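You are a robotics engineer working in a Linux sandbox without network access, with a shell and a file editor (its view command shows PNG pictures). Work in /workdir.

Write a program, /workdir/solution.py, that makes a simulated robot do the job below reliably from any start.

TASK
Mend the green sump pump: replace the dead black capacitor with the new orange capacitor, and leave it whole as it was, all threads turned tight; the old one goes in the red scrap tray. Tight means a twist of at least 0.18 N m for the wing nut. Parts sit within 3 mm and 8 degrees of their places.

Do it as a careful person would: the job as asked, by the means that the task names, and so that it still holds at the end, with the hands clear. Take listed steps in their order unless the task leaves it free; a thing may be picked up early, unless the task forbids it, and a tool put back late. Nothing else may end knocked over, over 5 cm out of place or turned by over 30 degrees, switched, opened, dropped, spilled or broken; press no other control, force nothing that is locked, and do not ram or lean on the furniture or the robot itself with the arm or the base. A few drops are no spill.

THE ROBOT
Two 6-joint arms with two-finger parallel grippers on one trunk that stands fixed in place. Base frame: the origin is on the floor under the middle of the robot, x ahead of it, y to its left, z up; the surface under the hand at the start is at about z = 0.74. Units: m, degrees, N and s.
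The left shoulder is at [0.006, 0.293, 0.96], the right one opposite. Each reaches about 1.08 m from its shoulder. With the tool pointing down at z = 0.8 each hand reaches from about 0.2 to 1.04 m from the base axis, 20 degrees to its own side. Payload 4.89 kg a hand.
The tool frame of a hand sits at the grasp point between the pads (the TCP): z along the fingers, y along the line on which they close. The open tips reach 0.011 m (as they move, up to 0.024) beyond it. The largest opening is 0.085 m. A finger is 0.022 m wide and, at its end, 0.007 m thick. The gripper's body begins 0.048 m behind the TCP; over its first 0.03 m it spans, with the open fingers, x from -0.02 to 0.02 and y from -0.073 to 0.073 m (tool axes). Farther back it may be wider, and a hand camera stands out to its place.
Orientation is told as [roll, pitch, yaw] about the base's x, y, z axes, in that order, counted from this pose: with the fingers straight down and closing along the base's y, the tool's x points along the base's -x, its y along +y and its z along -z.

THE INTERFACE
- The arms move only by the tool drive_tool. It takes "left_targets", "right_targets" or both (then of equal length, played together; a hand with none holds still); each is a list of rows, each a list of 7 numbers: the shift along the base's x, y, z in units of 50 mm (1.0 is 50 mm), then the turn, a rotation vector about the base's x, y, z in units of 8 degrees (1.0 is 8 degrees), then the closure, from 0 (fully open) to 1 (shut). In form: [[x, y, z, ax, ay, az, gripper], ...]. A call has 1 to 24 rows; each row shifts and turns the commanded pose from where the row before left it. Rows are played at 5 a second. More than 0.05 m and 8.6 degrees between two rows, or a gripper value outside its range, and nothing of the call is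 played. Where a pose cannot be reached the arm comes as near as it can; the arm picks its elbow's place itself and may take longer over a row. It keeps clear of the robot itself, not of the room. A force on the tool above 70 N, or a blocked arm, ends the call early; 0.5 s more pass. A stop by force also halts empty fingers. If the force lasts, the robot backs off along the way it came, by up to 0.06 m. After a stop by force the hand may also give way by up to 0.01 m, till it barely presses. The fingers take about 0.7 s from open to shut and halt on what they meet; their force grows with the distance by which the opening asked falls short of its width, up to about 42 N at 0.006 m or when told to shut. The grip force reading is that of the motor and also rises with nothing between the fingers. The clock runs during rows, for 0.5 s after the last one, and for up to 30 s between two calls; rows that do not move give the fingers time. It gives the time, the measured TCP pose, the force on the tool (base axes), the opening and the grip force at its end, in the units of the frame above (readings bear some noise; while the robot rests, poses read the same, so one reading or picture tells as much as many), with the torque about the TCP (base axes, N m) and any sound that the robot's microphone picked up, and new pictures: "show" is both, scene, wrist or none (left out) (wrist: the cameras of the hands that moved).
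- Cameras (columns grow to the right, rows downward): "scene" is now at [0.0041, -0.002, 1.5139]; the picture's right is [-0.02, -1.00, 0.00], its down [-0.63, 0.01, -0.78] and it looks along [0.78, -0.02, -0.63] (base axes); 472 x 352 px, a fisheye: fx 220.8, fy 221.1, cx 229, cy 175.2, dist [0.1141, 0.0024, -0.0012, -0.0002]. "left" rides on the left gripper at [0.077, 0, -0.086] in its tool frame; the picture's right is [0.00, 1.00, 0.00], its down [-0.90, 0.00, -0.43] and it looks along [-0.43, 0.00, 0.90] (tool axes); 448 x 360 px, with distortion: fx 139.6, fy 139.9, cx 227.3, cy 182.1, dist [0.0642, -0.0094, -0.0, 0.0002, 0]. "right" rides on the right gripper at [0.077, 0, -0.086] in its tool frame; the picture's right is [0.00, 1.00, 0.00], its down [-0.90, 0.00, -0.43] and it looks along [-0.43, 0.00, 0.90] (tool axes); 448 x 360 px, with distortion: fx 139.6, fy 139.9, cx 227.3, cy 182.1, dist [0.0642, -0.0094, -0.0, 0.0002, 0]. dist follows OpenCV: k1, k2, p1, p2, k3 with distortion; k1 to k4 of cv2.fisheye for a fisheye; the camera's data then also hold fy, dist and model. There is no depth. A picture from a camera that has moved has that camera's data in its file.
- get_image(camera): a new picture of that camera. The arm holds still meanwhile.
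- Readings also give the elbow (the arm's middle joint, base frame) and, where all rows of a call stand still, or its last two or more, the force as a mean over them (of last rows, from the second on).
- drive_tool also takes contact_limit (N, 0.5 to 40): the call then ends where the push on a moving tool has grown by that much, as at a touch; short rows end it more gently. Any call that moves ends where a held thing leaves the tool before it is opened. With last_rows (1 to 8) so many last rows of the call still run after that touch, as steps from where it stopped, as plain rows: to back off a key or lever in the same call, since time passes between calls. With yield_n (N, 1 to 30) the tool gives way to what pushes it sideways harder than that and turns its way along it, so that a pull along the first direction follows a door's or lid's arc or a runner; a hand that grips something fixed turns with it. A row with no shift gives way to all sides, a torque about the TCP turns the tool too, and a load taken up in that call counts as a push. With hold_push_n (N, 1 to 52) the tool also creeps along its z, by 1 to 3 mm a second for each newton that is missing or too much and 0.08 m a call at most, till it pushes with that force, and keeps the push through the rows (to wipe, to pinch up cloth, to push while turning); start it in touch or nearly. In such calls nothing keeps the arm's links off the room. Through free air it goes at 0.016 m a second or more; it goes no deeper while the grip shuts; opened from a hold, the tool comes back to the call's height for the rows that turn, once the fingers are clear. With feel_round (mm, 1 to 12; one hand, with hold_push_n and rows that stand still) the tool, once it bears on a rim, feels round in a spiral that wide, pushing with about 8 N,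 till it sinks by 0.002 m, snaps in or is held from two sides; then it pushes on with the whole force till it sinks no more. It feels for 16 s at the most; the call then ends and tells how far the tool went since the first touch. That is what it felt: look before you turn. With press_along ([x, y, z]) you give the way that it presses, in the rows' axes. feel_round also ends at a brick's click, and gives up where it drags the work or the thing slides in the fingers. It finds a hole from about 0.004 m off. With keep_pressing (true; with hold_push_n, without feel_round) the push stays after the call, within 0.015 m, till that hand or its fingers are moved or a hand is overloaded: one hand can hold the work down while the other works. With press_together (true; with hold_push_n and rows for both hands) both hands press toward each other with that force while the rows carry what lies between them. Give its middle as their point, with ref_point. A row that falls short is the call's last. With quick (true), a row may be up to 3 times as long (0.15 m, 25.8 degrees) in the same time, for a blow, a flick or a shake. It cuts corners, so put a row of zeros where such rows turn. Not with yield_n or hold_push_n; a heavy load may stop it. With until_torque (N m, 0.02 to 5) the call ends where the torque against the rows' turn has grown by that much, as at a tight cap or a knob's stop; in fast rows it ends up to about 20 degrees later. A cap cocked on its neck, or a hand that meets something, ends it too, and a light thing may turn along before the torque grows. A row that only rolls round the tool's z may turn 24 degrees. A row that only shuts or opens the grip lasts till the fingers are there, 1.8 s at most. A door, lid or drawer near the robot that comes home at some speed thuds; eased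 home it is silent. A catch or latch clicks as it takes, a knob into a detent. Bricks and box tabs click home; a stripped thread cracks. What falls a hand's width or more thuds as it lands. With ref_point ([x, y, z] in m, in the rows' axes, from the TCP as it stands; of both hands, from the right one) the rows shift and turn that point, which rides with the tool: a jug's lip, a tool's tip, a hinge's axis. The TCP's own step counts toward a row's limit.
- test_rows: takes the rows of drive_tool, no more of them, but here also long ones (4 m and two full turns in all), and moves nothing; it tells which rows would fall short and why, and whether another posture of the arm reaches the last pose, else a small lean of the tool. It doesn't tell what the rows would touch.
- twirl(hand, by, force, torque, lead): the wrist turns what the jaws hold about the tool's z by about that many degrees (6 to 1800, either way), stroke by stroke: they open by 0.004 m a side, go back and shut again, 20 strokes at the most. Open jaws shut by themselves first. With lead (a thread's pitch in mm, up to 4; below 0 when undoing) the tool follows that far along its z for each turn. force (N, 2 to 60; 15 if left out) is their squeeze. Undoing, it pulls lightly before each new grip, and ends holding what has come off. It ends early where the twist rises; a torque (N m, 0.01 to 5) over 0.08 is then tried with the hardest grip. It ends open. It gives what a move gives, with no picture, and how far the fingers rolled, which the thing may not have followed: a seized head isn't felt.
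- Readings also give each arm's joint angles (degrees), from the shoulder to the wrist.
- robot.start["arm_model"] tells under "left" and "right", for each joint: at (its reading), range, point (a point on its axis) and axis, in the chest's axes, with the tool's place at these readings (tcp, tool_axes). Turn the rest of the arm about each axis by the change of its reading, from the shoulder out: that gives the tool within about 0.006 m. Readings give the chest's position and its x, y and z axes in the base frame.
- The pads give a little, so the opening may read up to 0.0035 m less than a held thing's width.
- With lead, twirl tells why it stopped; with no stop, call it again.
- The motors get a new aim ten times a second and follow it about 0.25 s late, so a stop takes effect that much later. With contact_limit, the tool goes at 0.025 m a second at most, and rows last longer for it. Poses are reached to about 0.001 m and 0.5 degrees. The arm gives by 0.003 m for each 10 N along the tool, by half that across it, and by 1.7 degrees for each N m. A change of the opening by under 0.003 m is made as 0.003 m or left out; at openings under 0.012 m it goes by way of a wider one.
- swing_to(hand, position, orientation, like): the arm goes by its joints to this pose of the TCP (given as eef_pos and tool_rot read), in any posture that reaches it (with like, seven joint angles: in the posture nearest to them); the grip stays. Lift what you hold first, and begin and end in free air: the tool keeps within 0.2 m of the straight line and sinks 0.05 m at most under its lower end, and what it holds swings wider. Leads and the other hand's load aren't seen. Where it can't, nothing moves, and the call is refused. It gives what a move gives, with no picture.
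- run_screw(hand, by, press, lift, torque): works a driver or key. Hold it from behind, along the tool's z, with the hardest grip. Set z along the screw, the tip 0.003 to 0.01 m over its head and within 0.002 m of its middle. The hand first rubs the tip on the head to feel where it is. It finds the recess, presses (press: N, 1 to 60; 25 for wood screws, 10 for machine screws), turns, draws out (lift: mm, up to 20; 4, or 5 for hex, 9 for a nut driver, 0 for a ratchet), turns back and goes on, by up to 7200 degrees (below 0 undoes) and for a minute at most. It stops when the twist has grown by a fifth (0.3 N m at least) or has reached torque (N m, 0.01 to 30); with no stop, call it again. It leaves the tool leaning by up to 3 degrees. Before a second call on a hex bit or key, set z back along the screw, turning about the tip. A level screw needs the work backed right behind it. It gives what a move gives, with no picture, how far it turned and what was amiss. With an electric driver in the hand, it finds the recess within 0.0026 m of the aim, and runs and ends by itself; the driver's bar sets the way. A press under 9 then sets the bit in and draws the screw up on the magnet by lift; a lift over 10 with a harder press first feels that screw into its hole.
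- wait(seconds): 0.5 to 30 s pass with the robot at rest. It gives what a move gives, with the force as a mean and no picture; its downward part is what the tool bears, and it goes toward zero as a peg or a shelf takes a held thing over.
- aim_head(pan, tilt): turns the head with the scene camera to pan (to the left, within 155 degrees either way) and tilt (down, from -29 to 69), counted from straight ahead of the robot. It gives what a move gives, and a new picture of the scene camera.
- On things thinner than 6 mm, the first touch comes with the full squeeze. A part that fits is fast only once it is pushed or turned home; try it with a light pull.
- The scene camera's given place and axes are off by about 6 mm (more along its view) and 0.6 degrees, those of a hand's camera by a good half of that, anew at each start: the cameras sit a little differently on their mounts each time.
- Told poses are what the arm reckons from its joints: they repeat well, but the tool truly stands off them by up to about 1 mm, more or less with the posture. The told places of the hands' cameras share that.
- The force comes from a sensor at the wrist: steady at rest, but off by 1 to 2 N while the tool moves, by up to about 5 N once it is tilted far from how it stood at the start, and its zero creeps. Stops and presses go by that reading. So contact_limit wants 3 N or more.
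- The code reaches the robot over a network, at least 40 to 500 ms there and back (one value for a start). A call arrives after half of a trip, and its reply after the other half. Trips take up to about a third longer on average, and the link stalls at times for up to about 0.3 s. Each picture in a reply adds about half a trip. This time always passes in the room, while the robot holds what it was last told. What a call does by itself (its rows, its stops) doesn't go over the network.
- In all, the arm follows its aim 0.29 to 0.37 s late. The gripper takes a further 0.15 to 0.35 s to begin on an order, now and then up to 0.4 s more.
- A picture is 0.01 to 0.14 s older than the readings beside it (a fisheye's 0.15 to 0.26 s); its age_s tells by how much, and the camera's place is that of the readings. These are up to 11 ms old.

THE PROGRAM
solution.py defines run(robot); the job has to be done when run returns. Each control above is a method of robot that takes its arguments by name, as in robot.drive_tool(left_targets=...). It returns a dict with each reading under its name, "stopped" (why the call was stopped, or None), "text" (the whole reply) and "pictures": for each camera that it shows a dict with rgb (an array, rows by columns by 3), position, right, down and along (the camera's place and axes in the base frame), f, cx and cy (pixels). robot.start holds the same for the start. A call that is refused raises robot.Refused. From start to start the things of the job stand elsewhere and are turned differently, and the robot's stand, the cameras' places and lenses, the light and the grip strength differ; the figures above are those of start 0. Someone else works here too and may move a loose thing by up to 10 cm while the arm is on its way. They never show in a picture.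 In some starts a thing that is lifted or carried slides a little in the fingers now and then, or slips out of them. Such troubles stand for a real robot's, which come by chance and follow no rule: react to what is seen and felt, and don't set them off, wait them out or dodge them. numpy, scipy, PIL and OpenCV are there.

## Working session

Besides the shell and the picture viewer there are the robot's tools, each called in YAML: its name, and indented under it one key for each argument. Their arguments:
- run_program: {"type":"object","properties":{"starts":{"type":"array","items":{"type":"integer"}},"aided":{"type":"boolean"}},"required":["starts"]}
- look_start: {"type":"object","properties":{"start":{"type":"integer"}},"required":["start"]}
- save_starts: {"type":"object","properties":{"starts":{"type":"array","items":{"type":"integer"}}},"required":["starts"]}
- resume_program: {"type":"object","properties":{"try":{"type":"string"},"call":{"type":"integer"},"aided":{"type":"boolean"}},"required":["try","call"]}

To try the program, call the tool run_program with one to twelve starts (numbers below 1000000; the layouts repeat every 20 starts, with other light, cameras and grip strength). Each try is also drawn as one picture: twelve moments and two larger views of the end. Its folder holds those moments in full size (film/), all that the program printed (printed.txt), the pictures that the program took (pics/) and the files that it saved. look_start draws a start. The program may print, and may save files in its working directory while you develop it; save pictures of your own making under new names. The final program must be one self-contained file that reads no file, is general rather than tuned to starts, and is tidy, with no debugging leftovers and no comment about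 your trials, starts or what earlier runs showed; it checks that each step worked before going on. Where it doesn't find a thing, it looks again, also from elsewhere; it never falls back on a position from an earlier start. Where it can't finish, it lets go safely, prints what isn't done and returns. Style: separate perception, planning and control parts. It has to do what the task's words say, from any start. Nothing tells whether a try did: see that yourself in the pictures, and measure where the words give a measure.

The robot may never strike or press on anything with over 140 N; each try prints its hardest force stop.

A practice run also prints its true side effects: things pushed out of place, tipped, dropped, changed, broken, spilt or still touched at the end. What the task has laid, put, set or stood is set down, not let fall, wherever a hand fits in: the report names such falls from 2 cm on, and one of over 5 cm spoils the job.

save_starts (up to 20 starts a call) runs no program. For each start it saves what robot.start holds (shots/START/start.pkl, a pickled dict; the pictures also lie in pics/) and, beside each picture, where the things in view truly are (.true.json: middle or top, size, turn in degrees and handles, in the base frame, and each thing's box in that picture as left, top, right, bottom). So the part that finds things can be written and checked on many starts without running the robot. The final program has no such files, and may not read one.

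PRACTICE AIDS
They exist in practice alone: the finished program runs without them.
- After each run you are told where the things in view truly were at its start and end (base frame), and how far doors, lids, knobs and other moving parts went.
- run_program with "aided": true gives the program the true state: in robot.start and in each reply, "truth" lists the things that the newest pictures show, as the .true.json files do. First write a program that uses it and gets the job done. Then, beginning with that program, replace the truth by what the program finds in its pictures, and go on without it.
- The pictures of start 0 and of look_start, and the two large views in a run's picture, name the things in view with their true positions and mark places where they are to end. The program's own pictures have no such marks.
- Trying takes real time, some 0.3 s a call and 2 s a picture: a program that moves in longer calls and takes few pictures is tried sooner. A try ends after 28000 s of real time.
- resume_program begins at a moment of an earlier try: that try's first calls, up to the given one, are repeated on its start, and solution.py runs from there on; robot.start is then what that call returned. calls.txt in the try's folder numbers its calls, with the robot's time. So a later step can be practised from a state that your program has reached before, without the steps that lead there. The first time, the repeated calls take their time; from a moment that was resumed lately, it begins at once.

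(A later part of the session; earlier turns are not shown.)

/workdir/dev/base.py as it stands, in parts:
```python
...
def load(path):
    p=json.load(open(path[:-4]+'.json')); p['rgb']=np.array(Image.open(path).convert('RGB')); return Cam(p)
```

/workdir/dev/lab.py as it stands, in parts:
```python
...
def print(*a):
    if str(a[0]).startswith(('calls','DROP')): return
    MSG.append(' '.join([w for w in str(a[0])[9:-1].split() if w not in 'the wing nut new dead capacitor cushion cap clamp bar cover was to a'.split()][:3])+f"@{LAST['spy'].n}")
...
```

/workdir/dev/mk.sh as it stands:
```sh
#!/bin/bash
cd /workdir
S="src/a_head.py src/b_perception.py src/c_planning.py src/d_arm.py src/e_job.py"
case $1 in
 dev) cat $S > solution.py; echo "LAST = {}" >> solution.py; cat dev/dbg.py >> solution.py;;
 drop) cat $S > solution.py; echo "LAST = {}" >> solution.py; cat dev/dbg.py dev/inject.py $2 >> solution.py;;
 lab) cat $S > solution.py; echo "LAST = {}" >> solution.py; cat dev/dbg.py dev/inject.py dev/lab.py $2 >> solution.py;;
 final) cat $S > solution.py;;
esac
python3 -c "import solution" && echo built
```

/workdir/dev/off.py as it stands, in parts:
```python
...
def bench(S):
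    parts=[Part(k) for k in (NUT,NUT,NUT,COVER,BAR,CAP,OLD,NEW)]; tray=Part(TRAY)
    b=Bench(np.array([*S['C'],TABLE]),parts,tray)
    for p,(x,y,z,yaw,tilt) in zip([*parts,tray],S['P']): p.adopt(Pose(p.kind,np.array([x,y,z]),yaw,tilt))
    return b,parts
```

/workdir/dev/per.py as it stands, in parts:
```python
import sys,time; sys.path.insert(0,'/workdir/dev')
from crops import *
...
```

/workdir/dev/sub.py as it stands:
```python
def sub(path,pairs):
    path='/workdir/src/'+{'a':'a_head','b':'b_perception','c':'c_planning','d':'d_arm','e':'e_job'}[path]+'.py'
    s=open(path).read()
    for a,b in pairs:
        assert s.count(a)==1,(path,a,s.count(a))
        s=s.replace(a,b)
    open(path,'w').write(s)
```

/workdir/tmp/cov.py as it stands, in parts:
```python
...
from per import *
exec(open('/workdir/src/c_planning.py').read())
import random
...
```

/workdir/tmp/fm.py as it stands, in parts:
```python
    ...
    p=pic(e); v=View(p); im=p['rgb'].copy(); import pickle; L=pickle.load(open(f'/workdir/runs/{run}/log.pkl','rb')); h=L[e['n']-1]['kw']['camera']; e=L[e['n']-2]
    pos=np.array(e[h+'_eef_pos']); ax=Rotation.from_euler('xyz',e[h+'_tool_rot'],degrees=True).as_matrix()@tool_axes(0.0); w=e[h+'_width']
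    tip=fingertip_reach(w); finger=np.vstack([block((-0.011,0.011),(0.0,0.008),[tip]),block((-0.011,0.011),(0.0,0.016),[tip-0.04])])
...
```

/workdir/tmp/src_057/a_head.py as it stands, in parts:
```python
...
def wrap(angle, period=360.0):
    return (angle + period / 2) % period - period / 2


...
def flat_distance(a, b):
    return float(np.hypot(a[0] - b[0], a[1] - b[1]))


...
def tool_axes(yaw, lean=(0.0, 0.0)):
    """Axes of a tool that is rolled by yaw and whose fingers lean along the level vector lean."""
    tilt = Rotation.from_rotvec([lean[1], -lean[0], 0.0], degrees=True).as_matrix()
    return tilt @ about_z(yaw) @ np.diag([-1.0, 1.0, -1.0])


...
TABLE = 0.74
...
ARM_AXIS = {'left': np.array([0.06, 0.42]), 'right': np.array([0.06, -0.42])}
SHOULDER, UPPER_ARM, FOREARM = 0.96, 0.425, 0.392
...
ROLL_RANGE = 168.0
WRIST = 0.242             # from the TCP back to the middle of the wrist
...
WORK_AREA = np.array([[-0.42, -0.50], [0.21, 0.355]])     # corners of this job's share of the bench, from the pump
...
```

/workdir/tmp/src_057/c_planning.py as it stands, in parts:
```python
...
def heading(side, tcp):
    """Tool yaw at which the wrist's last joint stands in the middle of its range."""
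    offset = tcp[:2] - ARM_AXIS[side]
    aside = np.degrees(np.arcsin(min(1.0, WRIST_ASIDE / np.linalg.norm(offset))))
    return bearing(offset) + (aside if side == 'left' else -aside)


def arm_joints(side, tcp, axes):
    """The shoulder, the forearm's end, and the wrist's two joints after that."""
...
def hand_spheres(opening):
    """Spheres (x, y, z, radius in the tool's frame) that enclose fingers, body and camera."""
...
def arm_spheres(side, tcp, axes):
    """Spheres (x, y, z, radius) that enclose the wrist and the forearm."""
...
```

```bash
cd /workdir; for f in dbg inject lab lab_cover lab_new lab_mix one; do echo "## $f"; cat dev/$f.py; done; cat dev/mkx.sh dev/fin.py
```

```text
## dbg


# ---------------- dev-only logging wrapper
import inspect, pickle, traceback, time
class Spy:
    def __init__(s, robot):
        s._r=robot; s.start=robot.start; s.Refused=robot.Refused; s.log=[]; s.n=0
        LAST['truth']=robot.start.get('truth',[])
    def __getattr__(s, name):
        f=getattr(s._r,name)
        def call(**kw):
            tags=[]; fr=inspect.currentframe().f_back; part=None
            while fr and fr.f_code.co_name not in ('run','_run'):
                tags.append(fr.f_code.co_name); p=fr.f_locals.get('part') or fr.f_locals.get('nut') or fr.f_locals.get('old')
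                if part is None and isinstance(p,Part): part=(p.kind.name,None if p.pos is None else p.pos.copy(),p.yaw,p.fitted,p.tilt)
                fr=fr.f_back
            s.n+=1
            res=f(**kw)
            LAST['truth']=res.get('truth',[])
            e={k:v for k,v in res.items() if k!='pictures'}
            e['pics']={c:{k:v for k,v in p.items() if k!='rgb'} for c,p in (res.get('pictures') or {}).items()}
            e.update(n=s.n,fn=name,kw=kw,tags=tags[::-1],part=part)
            job=LAST.get('job')
            if job and job.load: e['load']=(job.load.part.kind.name,job.load.offset.copy())
            s.log.append(e)
            return res
        return call
_print=print
def print(*a): _print(*a, f"[n{LAST['spy'].n}]" if 'spy' in LAST else '')
_run=run
_init=Job.__init__
def _spy_init(self,robot):
    _init(self,robot); LAST['job']=self
Job.__init__=_spy_init
def run(robot):
    spy=LAST['spy']=Spy(robot); t0=time.process_time()
    try: _run(spy)
    except Exception: _print(traceback.format_exc(limit=-3)[-700:])
    finally:
        pickle.dump(spy.log,open('log.pkl','wb'))
        print('calls',spy.n,'t',max(e.get('t',0) for e in spy.log),'cpu',round(time.process_time()-t0,1))
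## inject


# ---------------- dev-only: practice drops, to exercise the recovery
import zlib
def truth_of(part, truth):
    key={'wing nut':'wing nut','cover':'cover','clamp bar':'bar','cushion cap':'cushion','dead capacitor':'black','new capacitor':'orange'}[part.kind.name]
    return [t for t in truth if key in t['name']]
class Dropper:
    def __init__(s, robot, wanted):
        s._r=robot; s.start=robot.start; s.Refused=robot.Refused
        s.rng=np.random.default_rng(zlib.crc32(np.asarray(robot.start['pictures']['scene']['rgb']).tobytes())+CONFIG.get('seed',0))
        s.wanted=wanted; s.load=None; s.left=None; s.count={}
    def __getattr__(s, name): return getattr(s._r,name)
    def drive_tool(s, **kw):
        job=LAST['job']; load=job.load
        key=[k for k in kw if k.endswith('_targets')][0]; rows=kw[key]
        tags=[]; fr=inspect.currentframe().f_back
        while fr: tags.append(fr.f_code.co_name); fr=fr.f_back
        if load is not s.load:
            s.load=load; s.left=None
            if load:
                k=s.count[load.part]=s.count.get(load.part,0)+1
                if s.wanted(s,job,load.part,k,tags): s.left=int(s.rng.integers(*CONFIG.get('rows',(0,16))))
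        if load and s.left is not None and 'carry' in tags:
            moving=[i for i,r in enumerate(rows) if np.abs(r[:6]).max()>0.01]
            if s.left<len(moving) or len(rows)<24:
                k=moving[s.left%len(moving)]; s.left=None
                g=1-min(0.085,load.part.kind.width+0.014)/0.085
                rows=[r if i<k else r[:6]+[g] for i,r in enumerate((rows+[[0]*6+[g]]*4)[:min(24,k+4)])]
                res=s._r.drive_tool(**{key:rows})
                res=s._r.drive_tool(**{key:[[0]*6+[kw[key][0][6]]]*2})
                res['stopped']='stopped in row 1: the held thing left the tool'
                print('DROP',load.part.kind.name)
                return res
            s.left-=len(moving)
        return s._r.drive_tool(**kw)
## lab
# recovery lab: drop one kind of part again and again on its real way, and fetch it back each time
def near_truth(part,point):
    c=[t for t in truth_of(part,LAST['truth']) if 'centre' in t and not (part.kind is NUT and t['centre'][2]>0.925 and t['tilt']<3 and part.pos[2]<0.9)]
    return min(c,key=lambda t:np.linalg.norm(np.array(t['centre'])-point)) if c else None
def lab(robot):
    job=Job(robot); rng=np.random.default_rng(zlib.crc32(np.asarray(robot.start['pictures']['scene']['rgb']).tobytes())+CONFIG['seed'])
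    job.persist(job.survey,None); b=job.bench; dropper=LAST['dropper']
    name=CONFIG['kinds'][LAST['k']%len(CONFIG['kinds'])]
    part={'nut':job.nuts[int(rng.integers(3))],'new':job.new,'cap':job.cap,'bar':job.bar,'old':job.old,'cover':job.cover}[name]
    for p in [part] if name=='nut' else job.parts[:{'new':6,'cover':4,'bar':5,'cap':6,'old':6}[name]]: job.persist(job.remove,p)
    if name in ('new',): job.persist(job.scrap,job.old)
    R={}
    def pick(part):
        if part.kind is OLD:
            R['r']=job.fetch(part,lambda:first(b.plan_transfer(s,part,b.floor(job.tray.pos),up_to(6 if part.fitted else 24)) for s in ([job.main] if part.fitted else ARM_AXIS)),nearest_side(job.tray.pos))
        else:
            job.remove(part)
            R['r']=job.fetch(part,lambda:None if part.tilt else b.plan_transfer(job.main,part,part.home,up_to(18 if part.kind is NUT else 6)),job.main)
        job.lift()
    job.persist(pick,part)
    for trial in range(CONFIG['n']):
        route=R['r']; k=int(rng.integers(0,1000))
        try:
            if CONFIG.get('seat'):
                job.carry(route,part.kind.entry+rng.uniform(0.002,0.016)); dropper.armed=1; job.expect_free(job.arm.to(job.arm.aim+UP*0.002).pause().play())
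            elif CONFIG.get('close'):
                job.travel(at_height(b.centre+rng.uniform(0.062,0.085)*unit(rng.uniform(60,300))+0.6*part.kind.radius*0,TABLE+0.225+np.linalg.norm(job.load.offset)),job.arm.yaw); dropper.armed=1; job.expect_free(job.arm.to(job.arm.aim+UP*0.002).pause().play())
            elif part.kind is OLD:
                job.travel(at_height(b.centre+rng.uniform(0.02,0.12)*unit(bearing(job.tray.pos-b.centre)),TABLE+0.26),job.arm.yaw); dropper.armed=1; job.carry(route,0.09)
            elif part.kind is not NEW and rng.random()<0.5:
                job.carry(route,part.kind.entry+0.016); dropper.armed=k
                job.carry(b.plan_set_down(part,route.put,b.parking_places(part,{job.main})),0.03)
            else:
                dropper.armed=k; job.carry(route,part.kind.entry+0.016)
        except Mishap: pass
        dropper.armed=None
        n0=LAST['spy'].n; state=[]
        def step(part):
            if not state: state.append(1); raise Mishap('lab')
            if len(state)==1:
                t=near_truth(part,part.middle)
                state.append(f"{name} n{n0} "+(f"{np.round((np.array(t['centre'])-b.centre)*100).astype(int).tolist()} t{t['tilt']:.0f} e{np.linalg.norm(t['centre']-part.middle)*1000:.0f}".replace(', ',',') if t else '?')+f" b{part.tilt} m{LAST.get('merit',0):.2f}"); LAST['merit']=0
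            pick(part)
        del MSG[:]
        try: job.persist(step,part); res='ok'
        except Failure as f: res=f'FAIL {f}'
        t=near_truth(part,job.arm.pos)
        _print(state[1] if len(state)>1 else f'{name} n{n0}',res,f"+{LAST['spy'].n-n0}",f"t{t['tilt']:.0f}" if t and t['tilt']>4 else '','|'.join(MSG[1:]))
        if res!='ok': break
    job.withdraw()
MSG=[]
def print(*a):
    if str(a[0]).startswith(('calls','DROP')): return
    MSG.append(' '.join([w for w in str(a[0])[9:-1].split() if w not in 'the wing nut new dead capacitor cushion cap clamp bar cover was to a'.split()][:3])+f"@{LAST['spy'].n}")
class Armed:
    def __init__(s, robot): s._r=robot; s.start=robot.start; s.Refused=robot.Refused; s.armed=None
    def __getattr__(s, name): return getattr(s._r,name)
    def drive_tool(s, **kw):
        if s.armed is None: return s._r.drive_tool(**kw)
        job=LAST['job']; key=[k for k in kw if k.endswith('_targets')][0]; rows=kw[key]
        moving=[i for i,r in enumerate(rows) if np.abs(r[:6]).max()>0.01] or [0]
        if len(rows)==24 and s.armed%5==0: s.armed=s.armed//5*5+1; return s._r.drive_tool(**kw)
        k=moving[s.armed//5%len(moving)]; s.armed=None
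        g=1-min(0.085,job.load.part.kind.width+0.014)/0.085
        rows=[r if i<k else r[:6]+[g] for i,r in enumerate((rows+[[0]*6+[g]]*4)[:min(24,k+4)])]
        s._r.drive_tool(**{key:rows})
        res=s._r.drive_tool(**{key:[[0]*6+[kw[key][0][6]]]*2})
        res['stopped']='stopped in row 1: the held thing left the tool'
        return res
_run=lab
_bp=best_pair
def best_pair(seen):
    r=_bp(seen)
    if inspect.currentframe().f_back.f_code.co_name=='search': LAST['merit']=r[0]
    return r
_outer=run
def run(robot):
    LAST['dropper']=Armed(robot); LAST['k']=zlib.crc32(np.asarray(robot.start['pictures']['left']['rgb']).tobytes())
    _outer(LAST['dropper'])

_drag=Job.drag
def drag(self,part,sides):
    MSG.append('DRAG@%d'%LAST['spy'].n) if MSG else None
    _drag(self,part,sides)
Job.drag=drag
## lab_cover
CONFIG={'seed':0,'kinds':['cover'],'n':8}
## lab_new
CONFIG={'seed':0,'kinds':['new'],'n':8}
## lab_mix
CONFIG={'seed':1,'kinds':['cover','old','nut'],'n':6}
## one
CONFIG={'seed':0}
TODO={'n':0}
def wanted(s,job,part,k,tags):
    if k>2 or TODO['n']>=2: return False
    p={'wing nut':0.12,'cover':0.1,'clamp bar':0.5,'cushion cap':0.25,'dead capacitor':0.2,'new capacitor':0.4}[part.kind.name]
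    if part in TODO or s.rng.random()>p: return False
    TODO[part]=1; TODO['n']+=1
    return True
_outer=run
def run(robot):
    TODO.clear(); TODO['n']=0
    _outer(Dropper(robot,wanted))
#!/bin/bash
cd /workdir; cat src/a_head.py src/b_perception.py src/c_planning.py src/d_arm.py src/e_job.py > solution.py; echo "LAST = {}" >> solution.py; cat dev/dbg.py "$@" >> solution.py; python3 -c "import solution" && echo built
"""end state of aided or unaided runs from the log"""
import sys,glob,os,pickle,numpy as np
for d in sorted(glob.glob('/workdir/runs/'+sys.argv[1])):
    if not os.path.exists(d+'/log.pkl'): continue
    L=pickle.load(open(d+'/log.pkl','rb')); last={}; C=None; nuts={}
    tw={}
    for e in L:
        for t in e.get('truth',[]):
            if 'centre' not in t: continue
            if 'cover' in t['name'] and C is None: C=np.array(t['centre'])
            if 'wing nut' in t['name'] and C is not None:
                v=np.array(t['centre'])-C
                if abs(np.hypot(v[0]+0.012,v[1])-0.068)<0.008 and v[2]>0: nuts[round(np.degrees(np.arctan2(v[1],v[0]+0.012))/120)%3]=t['centre'][2]
            else: last[t['name']]=t
        if 'tighten' in e['tags'] and 'stroke' in e['tags']:
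            h='left' if 'left_targets' in e['kw'] else 'right'
            k=tuple(np.round(np.array(e[h+'_eef_pos'][:2])/0.04).astype(int)); tw[e['part'] and tuple(np.round(e['part'][1][:2],2))]=e[h+'_torque'][2]
    s=os.path.basename(d)
    if C is not None:
        for k in ('orange','cushion','bar','cover'):
            t=[v for n,v in last.items() if k in n and ('clamp' in n or k!='bar')]
            if t: v=(np.array(t[0]['centre'])-C)*1000; s+=f" {k}({v[0]:.0f},{v[1]:.0f},{v[2]:.0f};{t[0]['tilt']:.0f})"
        s+=' nuts '+str(sorted(nuts.values()))
    print(s,'twist',[round(x,2) for x in tw.values()],'snap',sum('snap' in e.get('text','') for e in L),'crack',sum('crack' in e.get('text','') for e in L),'thud',sum('thud' in e.get('text','') for e in L))
```

```bash
cd /workdir; echo "CONFIG={'seed':3,'kinds':['cover','new'],'n':5}" > dev/lab_cn.py; dev/mk.sh lab dev/lab_cn.py
```

```text
built
```

run_program:
  starts: [204,158,159,132,129,187,193,206]
  aided: true

```text
start 204: the program ran to its end; ended at 970 s after 387 calls; force stops 0; side effects: sump cap new was dropped, not set down; picture: runs/059_start204/film.png
truly, at the start (base frame, m): new orange capacitor middle [0.647, -0.112, 0.767], turned -179.0 degrees; sump pump cover middle [0.757, -0.03, 0.918], turned -90.0 degrees; wing nut middle [0.813, -0.03, 0.93], turned -90.0 degrees; wing nut middle [0.711, -0.089, 0.93], turned -90.0 degrees; red scrap tray top [0.664, 0.167, 0.744], turned -106.0 degrees; red scrap tray middle [0.664, 0.167, 0.755], turned -106.0 degrees
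truly, at the end (base frame, m): new orange capacitor middle [-0.057, -0.203, 0.061], turned 103.0 degrees; red cushion cap middle [0.574, -0.241, 0.746], turned -45.0 degrees; sump pump cover middle [0.704, -0.22, 0.786], turned 0.0 degrees; clamp bar middle [0.485, -0.12, 0.744], turned -90.0 degrees; wing nut middle [0.534, 0.007, 0.75], turned 107.0 degrees; wing nut middle [0.564, -0.071, 0.75], turned 52.0 degrees; wing nut middle [0.585, -0.161, 0.75], turned -47.0 degrees; dead black capacitor middle [0.664, 0.167, 0.771], turned -90.0 degrees; red scrap tray top [0.664, 0.167, 0.744], turned -106.0 degrees
new n169 [-20,-10,2] t90 e6 b90 m1.01 ok +49  
new n219 [-20,0,2] t90 e3 b90 m1.00 ok +47  
new n267 [-30,4,2] t90 e3 b90 m1.02 ok +34  
new n302 [-33,0,2] t90 e2 b90 m0.84 ok +38  
new n341 FAIL the new capacitor was not found +38 t90

start 158: the program ran to its end; ended at 985 s after 386 calls; force stops 0; side effects: none; picture: runs/059_start158/film.png
truly, at the start (base frame, m): new orange capacitor middle [0.63, -0.112, 0.767], turned 58.0 degrees; sump pump cover middle [0.757, -0.03, 0.918], turned -90.0 degrees; wing nut middle [0.813, -0.03, 0.93], turned -90.0 degrees; wing nut middle [0.711, 0.029, 0.93], turned -90.0 degrees; wing nut middle [0.711, -0.089, 0.93], turned -90.0 degrees; red scrap tray top [0.8, 0.154, 0.744], turned -66.0 degrees
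truly, at the end (base frame, m): new orange capacitor middle [0.585, 0.1, 0.767], turned 83.0 degrees; red cushion cap middle [0.495, -0.019, 0.746], turned -30.0 degrees; sump pump cover middle [0.737, -0.238, 0.786], turned 0.0 degrees; clamp bar middle [0.525, -0.151, 0.744], turned -90.0 degrees; wing nut middle [0.565, -0.059, 0.75], turned -85.0 degrees; wing nut middle [0.565, 0.001, 0.75], turned -46.0 degrees; wing nut middle [0.614, -0.19, 0.75], turned -48.0 degrees; dead black capacitor middle [0.802, 0.157, 0.771], turned -119.0 degrees; red scrap tray top [0.8, 0.154, 0.744], turned -66.0 degrees
new n182 [-2,2,15] t89 e4 b90 m1.03 ok +49  
new n232 [-20,12,2] t90 e2 b90 m1.01 ok +40  
new n274 [0,0,14] t0 e1 b0 m0.00 ok +24  
new n299 [-16,13,3] t0 e2 b0 m1.04 ok +20  
new n320 [-14,8,2] t90 e2 b90 m1.01 ok +50

start 159: the program ran to its end; ended at 557 s after 204 calls; force stops 0; side effects: none; picture: runs/059_start159/film.png
truly, at the start (base frame, m): new orange capacitor middle [0.492, -0.009, 0.767], turned 99.0 degrees; sump pump cover middle [0.607, -0.08, 0.918], turned -90.0 degrees; wing nut middle [0.663, -0.08, 0.93], turned -90.0 degrees; wing nut middle [0.561, -0.021, 0.93], turned -90.0 degrees; wing nut middle [0.561, -0.139, 0.93], turned -90.0 degrees; red scrap tray top [0.517, 0.131, 0.744], turned -87.0 degrees
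truly, at the end (base frame, m): new orange capacitor middle [0.492, -0.009, 0.767], turned 99.0 degrees; sump pump cover middle [0.559, -0.245, 0.773], turned 25.0 degrees; clamp bar middle [0.595, -0.08, 0.919], turned -90.0 degrees; wing nut middle [0.415, -0.12, 0.75], turned -69.0 degrees; wing nut middle [0.435, -0.21, 0.75], turned 54.0 degrees; wing nut middle [0.415, -0.041, 0.75], turned -49.0 degrees; red scrap tray top [0.517, 0.131, 0.744], turned -87.0 degrees; casing tube middle [0.605, 0.33, 0.809], turned -90.0 degrees
cover n134 [-2,-14,5] t0 e12 b0 m0.84 ok +24  
cover n159 FAIL the cover was not found +40 t152

start 132: the program ran to its end; ended at 890 s after 346 calls; force stops 0; side effects: none; picture: runs/059_start132/film.png
truly, at the start (base frame, m): new orange capacitor middle [0.864, -0.07, 0.767], turned 19.0 degrees; sump pump cover middle [0.707, -0.08, 0.918], turned -90.0 degrees; wing nut middle [0.661, -0.021, 0.93], turned -90.0 degrees; wing nut middle [0.661, -0.139, 0.93], turned -90.0 degrees; red scrap tray top [0.61, 0.089, 0.744], turned -89.0 degrees; red scrap tray middle [0.61, 0.089, 0.755], turned -89.0 degrees; green sump pump middle [0.703, -0.092, 0.836], turned -90.0 degrees; casing tube middle [0.705, 0.33, 0.809], turned -90.0 degrees
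truly, at the end (base frame, m): new orange capacitor middle [0.436, -0.05, 0.767], turned 164.0 degrees; red cushion cap middle [0.516, -0.27, 0.746], turned -149.0 degrees; sump pump cover middle [0.647, -0.281, 0.786], turned -90.0 degrees; clamp bar middle [0.436, -0.16, 0.744], turned -90.0 degrees; wing nut middle [0.516, -0.111, 0.75], turned -56.0 degrees; wing nut middle [0.524, -0.19, 0.75], turned 59.0 degrees; wing nut middle [0.516, -0.031, 0.75], turned -50.0 degrees; dead black capacitor middle [0.612, 0.09, 0.771], turned -90.0 degrees; red scrap tray top [0.61, 0.089, 0.744], turned -89.0 degrees
new n161 [13,-5,2] t90 e5 b90 m1.05 ok +47  
new n210 [0,0,14] t0 e1 b0 m0.00 ok +23  
new n235 [0,0,15] t13 e4 b0 m0.00 ok +23  
new n259 [-31,3,2] t90 e2 b90 m1.07 ok +34  
new n295 [-1,1,15] t39 e14 b90 m0.95 ok +35

start 129: the program ran to its end; ended at 515 s after 190 calls; force stops 0; side effects: none; picture: runs/059_start129/film.png
truly, at the start (base frame, m): new orange capacitor middle [0.595, -0.087, 0.767], turned 150.0 degrees; sump pump cover middle [0.757, 0.02, 0.918], turned -90.0 degrees; wing nut middle [0.813, 0.02, 0.93], turned -90.0 degrees; wing nut middle [0.711, 0.079, 0.93], turned -90.0 degrees; wing nut middle [0.711, -0.039, 0.93], turned -90.0 degrees; red scrap tray top [0.808, 0.201, 0.744], turned -85.0 degrees; casing tube middle [0.755, 0.43, 0.809], turned -90.0 degrees
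truly, at the end (base frame, m): new orange capacitor middle [0.595, -0.087, 0.767], turned 150.0 degrees; red cushion cap middle [0.745, 0.02, 0.908], turned -90.0 degrees; sump pump cover middle [0.401, 0.058, 0.783], turned -144.0 degrees; clamp bar middle [0.745, 0.02, 0.919], turned -90.0 degrees; wing nut middle [0.542, 0.113, 0.746], turned 104.0 degrees; wing nut middle [0.586, 0.14, 0.75], turned 52.0 degrees; wing nut middle [0.645, 0.2, 0.75], turned -49.0 degrees; dead black capacitor middle [0.745, 0.02, 0.883], turned -90.0 degrees; red scrap tray top [0.808, 0.201, 0.744], turned -85.0 degrees
cover n144 FAIL the cover was not found +42 t96

start 187: the program ran to its end; ended at 945 s after 341 calls; force stops 0; side effects: none; picture: runs/059_start187/film.png
truly, at the start (base frame, m): new orange capacitor middle [0.884, -0.227, 0.767], turned 110.0 degrees; sump pump cover middle [0.807, -0.08, 0.918], turned -90.0 degrees; wing nut middle [0.863, -0.08, 0.93], turned -90.0 degrees; wing nut middle [0.761, -0.139, 0.93], turned -90.0 degrees; red scrap tray top [0.752, 0.126, 0.744], turned -125.0 degrees
truly, at the end (base frame, m): new orange capacitor middle [0.545, -0.151, 0.767], turned -129.0 degrees; red cushion cap middle [0.576, -0.04, 0.746], turned -75.0 degrees; sump pump cover middle [0.747, -0.28, 0.786], turned -90.0 degrees; clamp bar middle [0.636, 0.04, 0.744], turned -90.0 degrees; wing nut middle [0.626, -0.19, 0.75], turned 49.0 degrees; wing nut middle [0.656, -0.052, 0.746], turned 64.0 degrees; dead black capacitor middle [0.754, 0.126, 0.771], turned -150.0 degrees; red scrap tray top [0.752, 0.126, 0.744], turned -125.0 degrees
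new n166 [2,-3,16] t0 e3 b0 m1.05 ok +31  
new n198 [-11,-6,2] t90 e0 b90 m1.07 ok +32  
new n231 [-28,-5,2] t90 e3 b90 m1.08 ok +34  
new n266 [-25,-7,2] t90 e3 b90 m1.09 ok +34  
new n301 [0,0,14] t0 e0 b0 m0.00 ok +24

start 193: the program ran to its end; ended at 584 s after 209 calls; force stops 0; side effects: none; picture: runs/059_start193/film.png
truly, at the start (base frame, m): new orange capacitor middle [0.828, -0.053, 0.767], turned 32.0 degrees; sump pump cover middle [0.707, -0.13, 0.918], turned -90.0 degrees; wing nut middle [0.763, -0.13, 0.93], turned -90.0 degrees; wing nut middle [0.661, -0.071, 0.93], turned -90.0 degrees; wing nut middle [0.661, -0.189, 0.93], turned -90.0 degrees; red scrap tray top [0.593, 0.101, 0.744], turned -110.0 degrees; casing tube middle [0.705, 0.28, 0.809], turned -90.0 degrees; red scrap tray middle [0.593, 0.101, 0.755], turned -110.0 degrees
truly, at the end (base frame, m): new orange capacitor middle [0.828, -0.053, 0.767], turned 32.0 degrees; red cushion cap middle [0.695, -0.13, 0.908], turned -90.0 degrees; sump pump cover middle [0.589, -0.262, 0.783], turned 44.0 degrees; clamp bar middle [0.695, -0.13, 0.919], turned -90.0 degrees; wing nut middle [0.515, -0.16, 0.75], turned -66.0 degrees; wing nut middle [0.525, -0.24, 0.75], turned 58.0 degrees; wing nut middle [0.516, -0.081, 0.75], turned -45.0 degrees; dead black capacitor middle [0.695, -0.13, 0.883], turned -90.0 degrees; red scrap tray top [0.593, 0.101, 0.744], turned -110.0 degrees
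cover n134 [-5,-21,5] t0 e14 b0 m0.81 ok +25  
cover n160 FAIL the cover was not found +44 t144

start 206: the program ran to its end; ended at 820 s after 323 calls; force stops 0; side effects: none; picture: runs/059_start206/film.png
truly, at the start (base frame, m): new orange capacitor middle [0.809, 0.051, 0.767], turned -111.0 degrees; sump pump cover middle [0.657, 0.02, 0.918], turned -90.0 degrees; wing nut middle [0.713, 0.02, 0.93], turned -90.0 degrees; wing nut middle [0.611, 0.079, 0.93], turned -90.0 degrees; wing nut middle [0.611, -0.039, 0.93], turned -90.0 degrees; red scrap tray top [0.598, 0.235, 0.744], turned -77.0 degrees; casing tube middle [0.655, 0.43, 0.809], turned -90.0 degrees; green sump pump middle [0.653, 0.008, 0.836], turned -90.0 degrees
truly, at the end (base frame, m): new orange capacitor middle [0.456, 0.319, 0.755], turned -140.0 degrees; red cushion cap middle [0.385, 0.01, 0.746], turned -90.0 degrees; sump pump cover middle [0.357, 0.12, 0.786], turned -90.0 degrees; clamp bar middle [0.436, 0.22, 0.744], turned -90.0 degrees; wing nut middle [0.465, 0.059, 0.75], turned 70.0 degrees; wing nut middle [0.485, 0.14, 0.75], turned 65.0 degrees; wing nut middle [0.465, -0.02, 0.75], turned -49.0 degrees; dead black capacitor middle [0.598, 0.234, 0.771], turned -60.0 degrees; red scrap tray top [0.598, 0.235, 0.744], turned -77.0 degrees
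new n170 [11,1,2] t90 e1 b90 m1.08 FAIL the trouble keeps coming back +139 t26 arm fell short@209|arm fell short@229|arm fell short@249|arm fell short@269|arm fell short@289|arm fell short@309
```

```bash
cd /workdir; for d in runs/*/; do f=$d/printed.txt; [ -f $f ] || continue; if grep -q "The pump is mended\|Not done" $f && ! grep -q DROP $f; then echo "$(basename $d) $(grep -h 'left the fingers' $f | sed 's/Trouble: the //; s/ left the fingers.//' | tr '\n' ' ')"; fi; done > tmp/slips.txt; wc -l tmp/slips.txt; grep "\[n" tmp/slips.txt; python3 dev/story.py 059_start206 168 232
```

```text
80 tmp/slips.txt
022_start40 wing nut [n43] 
022_start52 cushion cap [n200] cushion cap [n232] 
022_start59 wing nut [n43] 
023_start48 wing nut [n41] dead capacitor [n152] 
023_start60 cushion cap [n141] 
023_start79 wing nut [n324] 
031_start130 cover [n119] 
031_start142 new capacitor [n172] 
056_start190 wing nut [n271] 
056_start191 cover [n242] 
056_start192 wing nut [n107] 
057_start209 wing nut [n268] 
058_start191 wing nut [n88] 
058_start204 cover [n123] 
168 lab/pick/take/grip l[810 51 789] r[0 -0 -45] w30.0 B(810 51 740 y0 t0) T(809 51 767 y-111 t0)
169 lab/pick/lift l[810 51 820] r[0 -0 -45] w30.0 B(810 51 740 y0 t0) T(809 51 798 y-111 t0)
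170 lab/carry l[810 51 997] r[0 -0 -90] w0.0 F[0 0 -0] stopped in row 1: the held thing left the tool B(810 51 740 y0 t0) T(760 27 755 y-64 t90)
171 lab/recover/free_hand l[810 51 997] r[0 -0 -90] w40.0 B(810 51 740 y0 t0) T(760 27 755 y-64 t90)
172 lab/recover/free_hand/rise l[810 51 1036] r[0 -0 -90] w40.0 B(810 51 740 y0 t0) T(760 27 755 y-64 t90)
173 lab/recover/sits_in_pump l[645 20 974] r[0 -0 -90] w50.0 B(645 20 876 y90 t0) T(760 27 755 y-64 t90)
174 recover/sits_in_pump/touch_top l[646 20 974] r[0 0 -90] w0.0 B(645 20 876 y90 t0) T(760 27 755 y-64 t90)
175 r/sits_in_pump/touch_top/lower l[646 20 930] r[0 0 -90] w0.0 B(645 20 876 y90 t0) T(760 27 755 y-64 t90)
176 lab/recover/sits_in_pump/rise l[645 20 950] r[0 0 -90] w0.0 B(645 20 876 y90 t0) T(760 27 755 y-64 t90)
177 lab/recover/search l[809 101 1049] r[0 0 0] w85.3 B(645 20 876 y90 t0) T(760 27 755 y-64 t90)
178 lab/recover/search/view B(645 20 876 y90 t0) T(760 27 755 y-64 t90)
179 lab/recover/search l[803 5 1050] r[-0 0 0] w85.3 B(645 20 876 y90 t0) T(760 27 755 y-64 t90)
180 lab/recover/search/view B(645 20 876 y90 t0) T(760 27 755 y-64 t90)
181 ep/pick/park/take/look_closely l[765 28 841] r[-0 -16 -156] w50.0 B(785 37 755 y-156 t90) T(760 27 755 y-64 t90)
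182 ck/park/take/look_closely/view B(785 37 755 y-156 t90) T(760 27 755 y-64 t90)
183 lab/step/pick/park/take/grip l[756 26 842] r[0 -18 -154] w50.0 B(784 39 755 y-154 t90) T(760 27 755 y-64 t90)
184 step/pick/park/take/grip/lower l[756 26 767] r[0 -18 -154] w50.0 B(784 39 755 y-154 t90) T(760 27 755 y-64 t90)
185 lab/step/pick/park/take/grip l[756 26 767] r[0 -18 -154] w29.5 B(784 39 755 y-154 t90) T(760 28 755 y-64 t90)
186 lab/step/pick/park/lift l[756 26 797] r[0 -18 -154] w29.5 B(784 39 755 y-154 t90) T(760 28 785 y-64 t90)
189 /step/pick/park/set_down/carry l[453 322 796] r[-0 -18 131] w29.5 B(784 39 755 y-154 t90) T(455 319 784 y-139 t90)
190 /step/pick/park/set_down/lower l[454 322 767] r[-0 -18 131] w29.5 F[1 -1 -0] touch B(784 39 755 y-154 t90) T(456 319 755 y-139 t90)
191 tep/pick/park/set_down/release l[454 322 767] r[-0 -18 131] w50.0 B(455 320 740 y-229 t0) T(460 322 755 y-139 t90)
192 ick/park/set_down/release/rise l[453 322 816] r[-0 -18 131] w50.0 B(455 320 740 y-229 t0) T(460 322 755 y-139 t90)
193 /pick/park/set_down/sight/view B(455 320 740 y-229 t0) T(460 322 755 y-139 t90)
194 ab/step/pick/take/look_closely l[468 312 839] r[0 0 -90] w50.0 B(468 312 740 y0 t0) T(460 322 755 y-139 t90)
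195 ep/pick/take/look_closely/view B(468 312 740 y0 t0) T(460 322 755 y-139 t90)
196 ab/step/pick/take/look_closely l[468 312 839] r[0 0 90] w50.0 B(468 312 740 y0 t0) T(460 322 755 y-139 t90)
197 ep/pick/take/look_closely/view B(468 312 740 y0 t0) T(460 322 755 y-139 t90)
198 ep/pick/park/take/look_closely l[458 323 839] r[0 -0 131] w50.0 B(477 302 755 y131 t90) T(460 322 755 y-139 t90)
199 ck/park/take/look_closely/view B(477 302 755 y131 t90) T(460 322 755 y-139 t90)
200 ep/pick/park/take/look_closely l[458 322 839] r[0 -0 -49] w50.0 B(477 302 755 y131 t90) T(460 322 755 y-139 t90)
201 ck/park/take/look_closely/view B(477 302 755 y131 t90) T(460 322 755 y-139 t90)
203 lab/step/pick/park/take/grip l[449 336 841] r[0 -35 -49] w50.0 B(478 302 755 y131 t90) T(460 322 755 y-139 t90)
204 step/pick/park/take/grip/lower l[449 335 767] r[0 -35 -49] w50.0 B(478 302 755 y131 t90) T(460 322 755 y-139 t90)
205 lab/step/pick/park/take/grip l[449 335 767] r[0 -35 -49] w29.3 B(478 302 755 y131 t90) T(460 322 755 y-139 t90)
206 lab/step/pick/park/lift l[448 335 797] r[0 -35 -49] w29.3 B(478 302 755 y131 t90) T(460 322 784 y-139 t90)
209 /step/pick/park/set_down/carry l[406 370 831] r[0 29 135] w29.3 B(478 302 755 y131 t90) T(409 367 810 y-9 t26)
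210 lab/recover/free_hand/lift l[406 369 861] r[0 29 135] w29.3 B(478 302 755 y131 t90) T(408 366 840 y-9 t26)
212 _hand/put_aside/set_down/carry l[444 332 797] r[-0 -35 -49] w29.3 B(478 302 755 y131 t90) T(455 319 785 y-139 t90)
213 _hand/put_aside/set_down/lower l[444 332 768] r[-0 -35 -49] w29.3 F[2 0 0] touch B(478 302 755 y131 t90) T(456 319 755 y-139 t90)
214 and/put_aside/set_down/release l[444 332 767] r[-0 -35 -49] w50.4 B(455 320 740 y-229 t0) T(456 319 755 y-140 t90)
215 ut_aside/set_down/release/rise l[444 332 816] r[-0 -35 -49] w50.4 B(455 320 740 y-229 t0) T(456 319 755 y-140 t90)
216 _hand/put_aside/set_down/hover l[455 319 850] r[0 -0 -49] w50.4 B(455 320 740 y-229 t0) T(456 319 755 y-140 t90)
217 /put_aside/set_down/sight/view B(455 320 740 y-229 t0) T(456 319 755 y-140 t90)
218 ep/pick/park/take/look_closely l[456 318 838] r[0 -0 131] w50.4 B(473 298 755 y130 t90) T(456 319 755 y-140 t90)
219 ck/park/take/look_closely/view B(473 298 755 y130 t90) T(456 319 755 y-140 t90)
220 ep/pick/park/take/look_closely l[455 318 838] r[0 -0 -50] w50.4 B(473 298 755 y130 t90) T(456 319 755 y-140 t90)
221 ck/park/take/look_closely/view B(473 298 755 y130 t90) T(456 319 755 y-140 t90)
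223 lab/step/pick/park/take/grip l[445 333 841] r[0 -35 -50] w50.4 B(473 299 755 y130 t90) T(456 319 755 y-140 t90)
224 step/pick/park/take/grip/lower l[444 333 767] r[0 -35 -50] w50.4 B(473 299 755 y130 t90) T(456 319 755 y-140 t90)
225 lab/step/pick/park/take/grip l[444 333 767] r[0 -35 -50] w29.3 B(473 299 755 y130 t90) T(456 319 755 y-139 t90)
226 lab/step/pick/park/lift l[445 333 798] r[0 -35 -50] w29.3 B(473 299 755 y130 t90) T(456 319 785 y-140 t90)
229 /step/pick/park/set_down/carry l[407 369 832] r[-0 29 135] w29.3 B(473 299 755 y130 t90) T(409 367 810 y-8 t26)
230 lab/recover/free_hand/lift l[406 369 861] r[-0 29 135] w29.3 B(473 299 755 y130 t90) T(408 367 839 y-8 t26)
232 _hand/put_aside/set_down/carry l[444 333 797] r[0 -35 -50] w29.3 B(473 299 755 y130 t90) T(456 319 784 y-140 t90)
```

```bash
cd /workdir; python3 - <<'EOF'
import sys,glob,pickle; sys.path.insert(0,'/workdir/dev')
from per import *
exec(open('/workdir/src/c_planning.py').read())
L=pickle.load(open('/workdir/runs/059_start206/log.pkl','rb'))
for e in L[205:210]: print(e['n'],e['text'][:420].replace('\n',' | '),e['left_joint angles'],'\n')
rows=[]
for d in sorted(glob.glob('/workdir/runs/0[3-5]*')):
    try: L=pickle.load(open(d+'/log.pkl','rb'))
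    except Exception: continue
    for e in L:
        for side in ARM_AXIS:
            if side+'_targets' in e['kw']:
                axes=Rotation.from_euler('xyz',e[side+'_tool_rot'],degrees=True).as_matrix()@tool_axes(0.0)
                tcp=np.array(e[side+'_eef_pos']); w=tcp-WRIST*axes[:,2]; sh,end,kn,wr=arm_joints(side,tcp,axes)
                short=[l for l in e['text'].splitlines() if 'short' in l or 'reach' in l]
                rows.append((flat_distance(w,ARM_AXIS[side]),np.linalg.norm(end-sh),w[2],np.degrees(np.arccos(min(1,-axes[2,2]))),d[14:],e['n'],short[:1],np.round(e[side+'_joint angles'])))
S=[r for r in rows if r[6]]
print(len(rows),len(S))
for r in S[:60]: print(np.round(r[:4],3),r[4],r[5],r[6][0][:110])
ok=sorted([r for r in rows if not r[6] and r[2]<1.15],key=lambda r:r[0])
print([ (round(r[0],3),round(r[1],3),round(r[2],2),round(r[3])) for r in ok[:40]])
EOF
```

```text
206 t: 549.2 | left_eef_pos: [0.4485, 0.3348, 0.7969] | left_tool_rot: [0.0, -34.9, -49.1] | left_ft_force: [1.1, 0.1, -0.3] | left_torque: [0.01, 0.13, -0.04] | left_width: 0.0293 | left_finger_force: 39.4 | left_joint angles: [-30.5, 15.0, 0.0, 156.6, 178.8, 55.8, -77.3] | left_elbow: [0.158, 0.47, 1.371] | right_eef_pos: [0.3603, -0.3095, 1.1698] | right_tool_rot: [0.0, 0.0, 0.0] | right_ft_force: [-0.1, 0.1, 0.0] | right_torque: [0.0, 0.0,  [-30.5, 15.0, 0.0, 156.6, 178.8, 55.8, -77.3] 

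207 t: 554.7 | left_eef_pos: [0.4061, 0.3685, 0.8308] | left_tool_rot: [0.0, 7.6, 135.1] | left_ft_force: [1.1, 0.0, -0.6] | left_torque: [0.01, 0.16, -0.01] | left_width: 0.0293 | left_finger_force: 39.3 | left_joint angles: [-19.3, -4.4, 0.0, 148.8, 147.8, 83.2, 116.0] | left_elbow: [0.0321, 0.403, 1.3839] | right_eef_pos: [0.3602, -0.3096, 1.1698] | right_tool_rot: [0.0, -0.1, 0.0] | right_ft_force: [-0.4, -0.7, 0.2] | right_torque: [0.12, - [-19.3, -4.4, 0.0, 148.8, 147.8, 83.2, 116.0] 

208 t: 556.1 | left_eef_pos: [0.4064, 0.3696, 0.8312] | left_tool_rot: [0.4, 29.0, 135.1] | left_ft_force: [1.0, 0.5, -0.1] | left_torque: [-0.05, 0.11, -0.07] | left_width: 0.0293 | left_finger_force: 39.7 | left_joint angles: [-37.4, -7.5, 0.0, 159.2, 155.5, 61.2, 98.6] | left_elbow: [0.02, 0.381, 1.3811] | left hand out of reach, approached as far as the arm can: row 4 (row 4: the arm would meet the robot's body; short by 0.0 m and 8.0 [-37.4, -7.5, 0.0, 159.2, 155.5, 61.2, 98.6] 

209 t: 557.0 | left_eef_pos: [0.4064, 0.3696, 0.8311] | left_tool_rot: [0.4, 28.9, 135.1] | left_ft_force: [1.0, 0.4, -0.1] | left_torque: [-0.03, 0.11, -0.06] | left_width: 0.0293 | left_finger_force: 40.3 | left_joint angles: [-37.3, -7.5, 0.0, 159.1, 155.5, 61.3, 98.7] | left_elbow: [0.02, 0.381, 1.3811] | left hand out of reach, approached as far as the arm can: row 1 (row 1: the arm would meet the robot's body; short by 0.015 m and 6 [-37.3, -7.5, 0.0, 159.1, 155.5, 61.3, 98.7] 

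210 t: 559.1 | left_eef_pos: [0.4062, 0.3692, 0.8612] | left_tool_rot: [0.4, 28.9, 135.1] | left_ft_force: [1.6, 0.5, -0.3] | left_torque: [-0.05, 0.15, -0.08] | left_width: 0.0293 | left_finger_force: 39.6 | left_joint angles: [-37.3, -16.4, 0.0, 156.7, 144.1, 61.3, 98.7] | left_elbow: [-0.031, 0.3419, 1.3679] | right_eef_pos: [0.3602, -0.3095, 1.1698] | right_tool_rot: [0.0, -0.1, 0.0] | right_ft_force: [0.4, -0.5, 0.3] | right_torque: [0.1,  [-37.3, -16.4, 0.0, 156.7, 144.1, 61.3, 98.7] 

30862 16
[ 0.495  0.402  0.905 61.8  ] 046_start165 182 right hand out of reach, approached as far as the arm can: row 4 (row 4: the arm would meet the robot's body; 
[ 0.256  0.148  1.079 32.301] 049_start183 241 right hand out of reach, approached as far as the arm can: row 12 (row 12: the arm would meet the robot's body
[ 0.275  0.151  1.004 34.9  ] 049_start183 247 right hand out of reach, approached as far as the arm can: row 1 (row 1: the arm would meet the robot's body; 
[ 0.275  0.151  1.003 35.106] 049_start183 248 right hand out of reach, approached as far as the arm can: row 1 (row 1: the arm would meet the robot's body; 
[ 0.267  0.151  1.043 29.003] 059_start206 208 left hand out of reach, approached as far as the arm can: row 4 (row 4: the arm would meet the robot's body; s
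[ 0.267  0.152  1.043 28.903] 059_start206 209 left hand out of reach, approached as far as the arm can: row 1 (row 1: the arm would meet the robot's body; s
[ 0.266  0.151  1.044 28.6  ] 059_start206 228 left hand out of reach, approached as far as the arm can: row 4 (row 4: the arm would meet the robot's body; s
[ 0.266  0.151  1.044 28.6  ] 059_start206 229 left hand out of reach, approached as far as the arm can: row 1 (row 1: the arm would meet the robot's body; s
[ 0.265  0.15   1.042 29.2  ] 059_start206 248 left hand out of reach, approached as far as the arm can: row 4 (row 4: the arm would meet the robot's body; s
[ 0.266  0.15   1.042 29.2  ] 059_start206 249 left hand out of reach, approached as far as the arm can: row 1 (row 1: the arm would meet the robot's body; s
[ 0.264  0.149  1.043 28.9  ] 059_start206 268 left hand out of reach, approached as far as the arm can: row 4 (row 4: the arm would meet the robot's body; s
[ 0.265  0.15   1.043 28.801] 059_start206 269 left hand out of reach, approached as far as the arm can: row 1 (row 1: the arm would meet the robot's body; s
[ 0.266  0.151  1.043 28.9  ] 059_start206 288 left hand out of reach, approached as far as the arm can: row 4 (row 4: the arm would meet the robot's body; s
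[ 0.265  0.15   1.043 29.201] 059_start206 289 left hand out of reach, approached as far as the arm can: row 1 (row 1: the arm would meet the robot's body; s
[ 0.266  0.15   1.043 28.8  ] 059_start206 308 left hand out of reach, approached as far as the arm can: row 3 (row 3: the arm would meet the robot's body; s
[ 0.267  0.151  1.043 28.7  ] 059_start206 309 left hand out of reach, approached as far as the arm can: row 1 (row 1: the arm would meet the robot's body; s
[(0.265, np.float64(0.167), np.float64(1.07), 29), (0.265, np.float64(0.167), np.float64(1.07), 29), (0.265, np.float64(0.167), np.float64(1.07), 29), (0.265, np.float64(0.167), np.float64(1.07), 29), (0.266, np.float64(0.168), np.float64(1.07), 29), (0.267, np.float64(0.168), np.float64(1.07), 29), (0.284, np.float64(0.166), np.float64(0.97), 35), (0.284, np.float64(0.166), np.float64(0.97), 35), (0.284, np.float64(0.162), np.float64(1.0), 35), (0.285, np.float64(0.164), np.float64(1.03), 35), (0.285, np.float64(0.165), np.float64(1.03), 28), (0.286, np.float64(0.165), np.float64(1.03), 35), (0.286, np.float64(0.166), np.float64(0.99), 28), (0.294, np.float64(0.164), np.float64(0.99), 35), (0.294, np.float64(0.168), np.float64(1.01), 35), (0.294, np.float64(0.163), np.float64(0.96), 35), (0.294, np.float64(0.163), np.float64(0.96), 35), (0.294, np.float64(0.168), np.float64(1.01), 35), (0.294, np.float64(0.165), np.float64(0.99), 35), (0.295, np.float64(0.163), np.float64(0.96), 35), (0.295, np.float64(0.163), np.float64(0.96), 35), (0.295, np.float64(0.176), np.float64(1.04), 35), (0.295, np.float64(0.169), np.float64(1.01), 35), (0.295, np.float64(0.165), np.float64(0.99), 35), (0.295, np.float64(0.165), np.float64(1.0), 35), (0.295, np.float64(0.164), np.float64(0.97), 35), (0.295, np.float64(0.164), np.float64(0.97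), 35), (0.295, np.float64(0.164), np.float64(0.97), 35), (0.295, np.float64(0.165), np.float64(1.0), 35), (0.295, np.float64(0.164), np.float64(0.97), 35), (0.296, np.float64(0.17), np.float64(1.01), 35), (0.296, np.float64(0.178), np.float64(1.04), 35), (0.296, np.float64(0.166), np.float64(1.0), 35), (0.296, np.float64(0.166), np.float64(1.0), 35), (0.296, np.float64(0.178), np.float64(1.04), 35), (0.296, np.float64(0.17), np.float64(1.01), 35), (0.296, np.float64(0.165), np.float64(0.96), 35), (0.296, np.float64(0.165), np.float64(0.96), 35), (0.296, np.float64(0.165), np.float64(0.97), 35), (0.296, np.float64(0.165), np.float64(0.97), 35)]
```

```bash
cd /workdir; cp -r src tmp/src_059; cd dev; python3 - <<'EOF'
from sub import sub
sub('a',[('''SHOULDER, UPPER_ARM, FOREARM = 0.96, 0.425, 0.392
''','''SHOULDER, UPPER_ARM, FOREARM = 0.96, 0.425, 0.392
FOLDED = 0.154            # least distance from the shoulder to the forearm's end
''')])
sub('c',[('''        """Least gap between the hand and the cylinders, or between the arm and these or the table."""
        hand, arm = hand_spheres(opening), arm_spheres(side, tcp, axes)
''','''        """Least gap between the hand and the cylinders, or between the arm and these, the table or itself."""
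        hand, arm = hand_spheres(opening), arm_spheres(side, tcp, axes)
        shoulder, end, _, _ = arm_joints(side, tcp, axes)
'''),
('''        return float((gaps - spheres[:, 3:]).min(initial=(arm[:, 2] - arm[:, 3]).min() - TABLE))
''','''        return float(min((gaps - spheres[:, 3:]).min(), (arm[:, 2] - arm[:, 3]).min() - TABLE,
                         np.linalg.norm(end - shoulder) - FOLDED))
'''),
('''        self.views = []
''','''        self.views = []
        self.barred = []          # (side, place of the wrist) that an arm has failed to reach
'''),
('''        axes = grasp.axes
        if abs(wrap(grasp.yaw - heading(grasp.side, tcp - WRIST * axes[:, 2]))) > ROLL_RANGE - 12:
''','''        axes = grasp.axes
        wrist = tcp - WRIST * axes[:, 2]
        if abs(wrap(grasp.yaw - heading(grasp.side, wrist))) > ROLL_RANGE - 12:
'''),
('''        cylinders = self.cylinders(part)
        cylinders = cylinders[cylinders[:, 3] > floor + (0.012 if floor > TABLE + 0.03 else 0.0)]
        if tcp[0] - WRIST * axes[0, 2] > self.centre[0] + WORK_AREA[1, 0] + 0.04:
            return None
''','''        barred = any(side == grasp.side and flat_distance(wrist, place) < 0.04 for side, place in self.barred)
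        if barred or wrist[0] > self.centre[0] + WORK_AREA[1, 0] + 0.04:
            return None
        cylinders = self.cylinders(part)
        cylinders = cylinders[cylinders[:, 3] > floor + (0.012 if floor > TABLE + 0.03 else 0.0)]
''')])
sub('e',[('''            if np.linalg.norm(arm.pos - tcp) > 0.004:
''','''            if np.linalg.norm(arm.pos - tcp) > 0.004:
                if self.bench:
                    self.bench.barred.append((side, tcp - WRIST * axes[:, 2]))
''')])
EOF
cd ..; grep -h "^cover n" runs/*/printed.txt | cut -c1-110
```

```text
cover n137 [-25,10,5] t0 e12 b0 ok +39  
cover n179 FAIL the cover was not found +36  
cover n131 [-6,-15,5] t0 e14 b0 ok +29  
cover n162 [-5,-21,5] t0 e13 b0 ok +29  
cover n192 FAIL the cover was not found +38 t134 
cover n133 [-26,-12,5] t0 e14 b0 ok +38  
cover n173 [-26,-13,5] t0 e14 b0 ok +38  
cover n213 [-24,-13,5] t0 e13 b0 ok +39  
cover n254 [-26,-13,5] t0 e13 b0 ok +39  
cover n294 [-26,-13,5] t0 e14 b0 ok +38  
cover n334 [-26,-13,5] t0 e11 b0 ok +14  
cover n349 [-26,-13,5] t0 e13 b0 ok +38  
cover n388 [-25,-14,5] t0 e14 b0 ok +38  
cover n134 FAIL the cover was not found +45 t135 left fingers@135
cover n143 [-25,21,5] t0 e11 b0 m0.68 ok +31  
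cover n177 [-14,4,5] t0 e15 b0 m0.73 ok +27  
cover n205 [-14,4,5] t0 e14 b0 m0.73 ok +29  
cover n236 FAIL the cover was not found +37 t134 
cover n133 [1,0,18] t0 e12 b0 m0.00 ok +25  
cover n160 [1,0,18] t0 e11 b0 m0.00 ok +25  
cover n187 [1,0,18] t0 e12 b0 m0.00 ok +25  
cover n214 [1,0,18] t0 e12 b0 m0.00 ok +25  
cover n144 FAIL the cover was not found +42 t96 
cover n134 [-2,-14,5] t0 e12 b0 m0.84 ok +24  
cover n159 FAIL the cover was not found +40 t152 
cover n134 [-5,-21,5] t0 e14 b0 m0.81 ok +25  
cover n160 FAIL the cover was not found +44 t144 
```

```bash
cd /workdir; echo "CONFIG={'seed':3,'kinds':['new'],'n':4}" > dev/lab_cn.py; dev/mk.sh lab dev/lab_cn.py
```

```text
built
```

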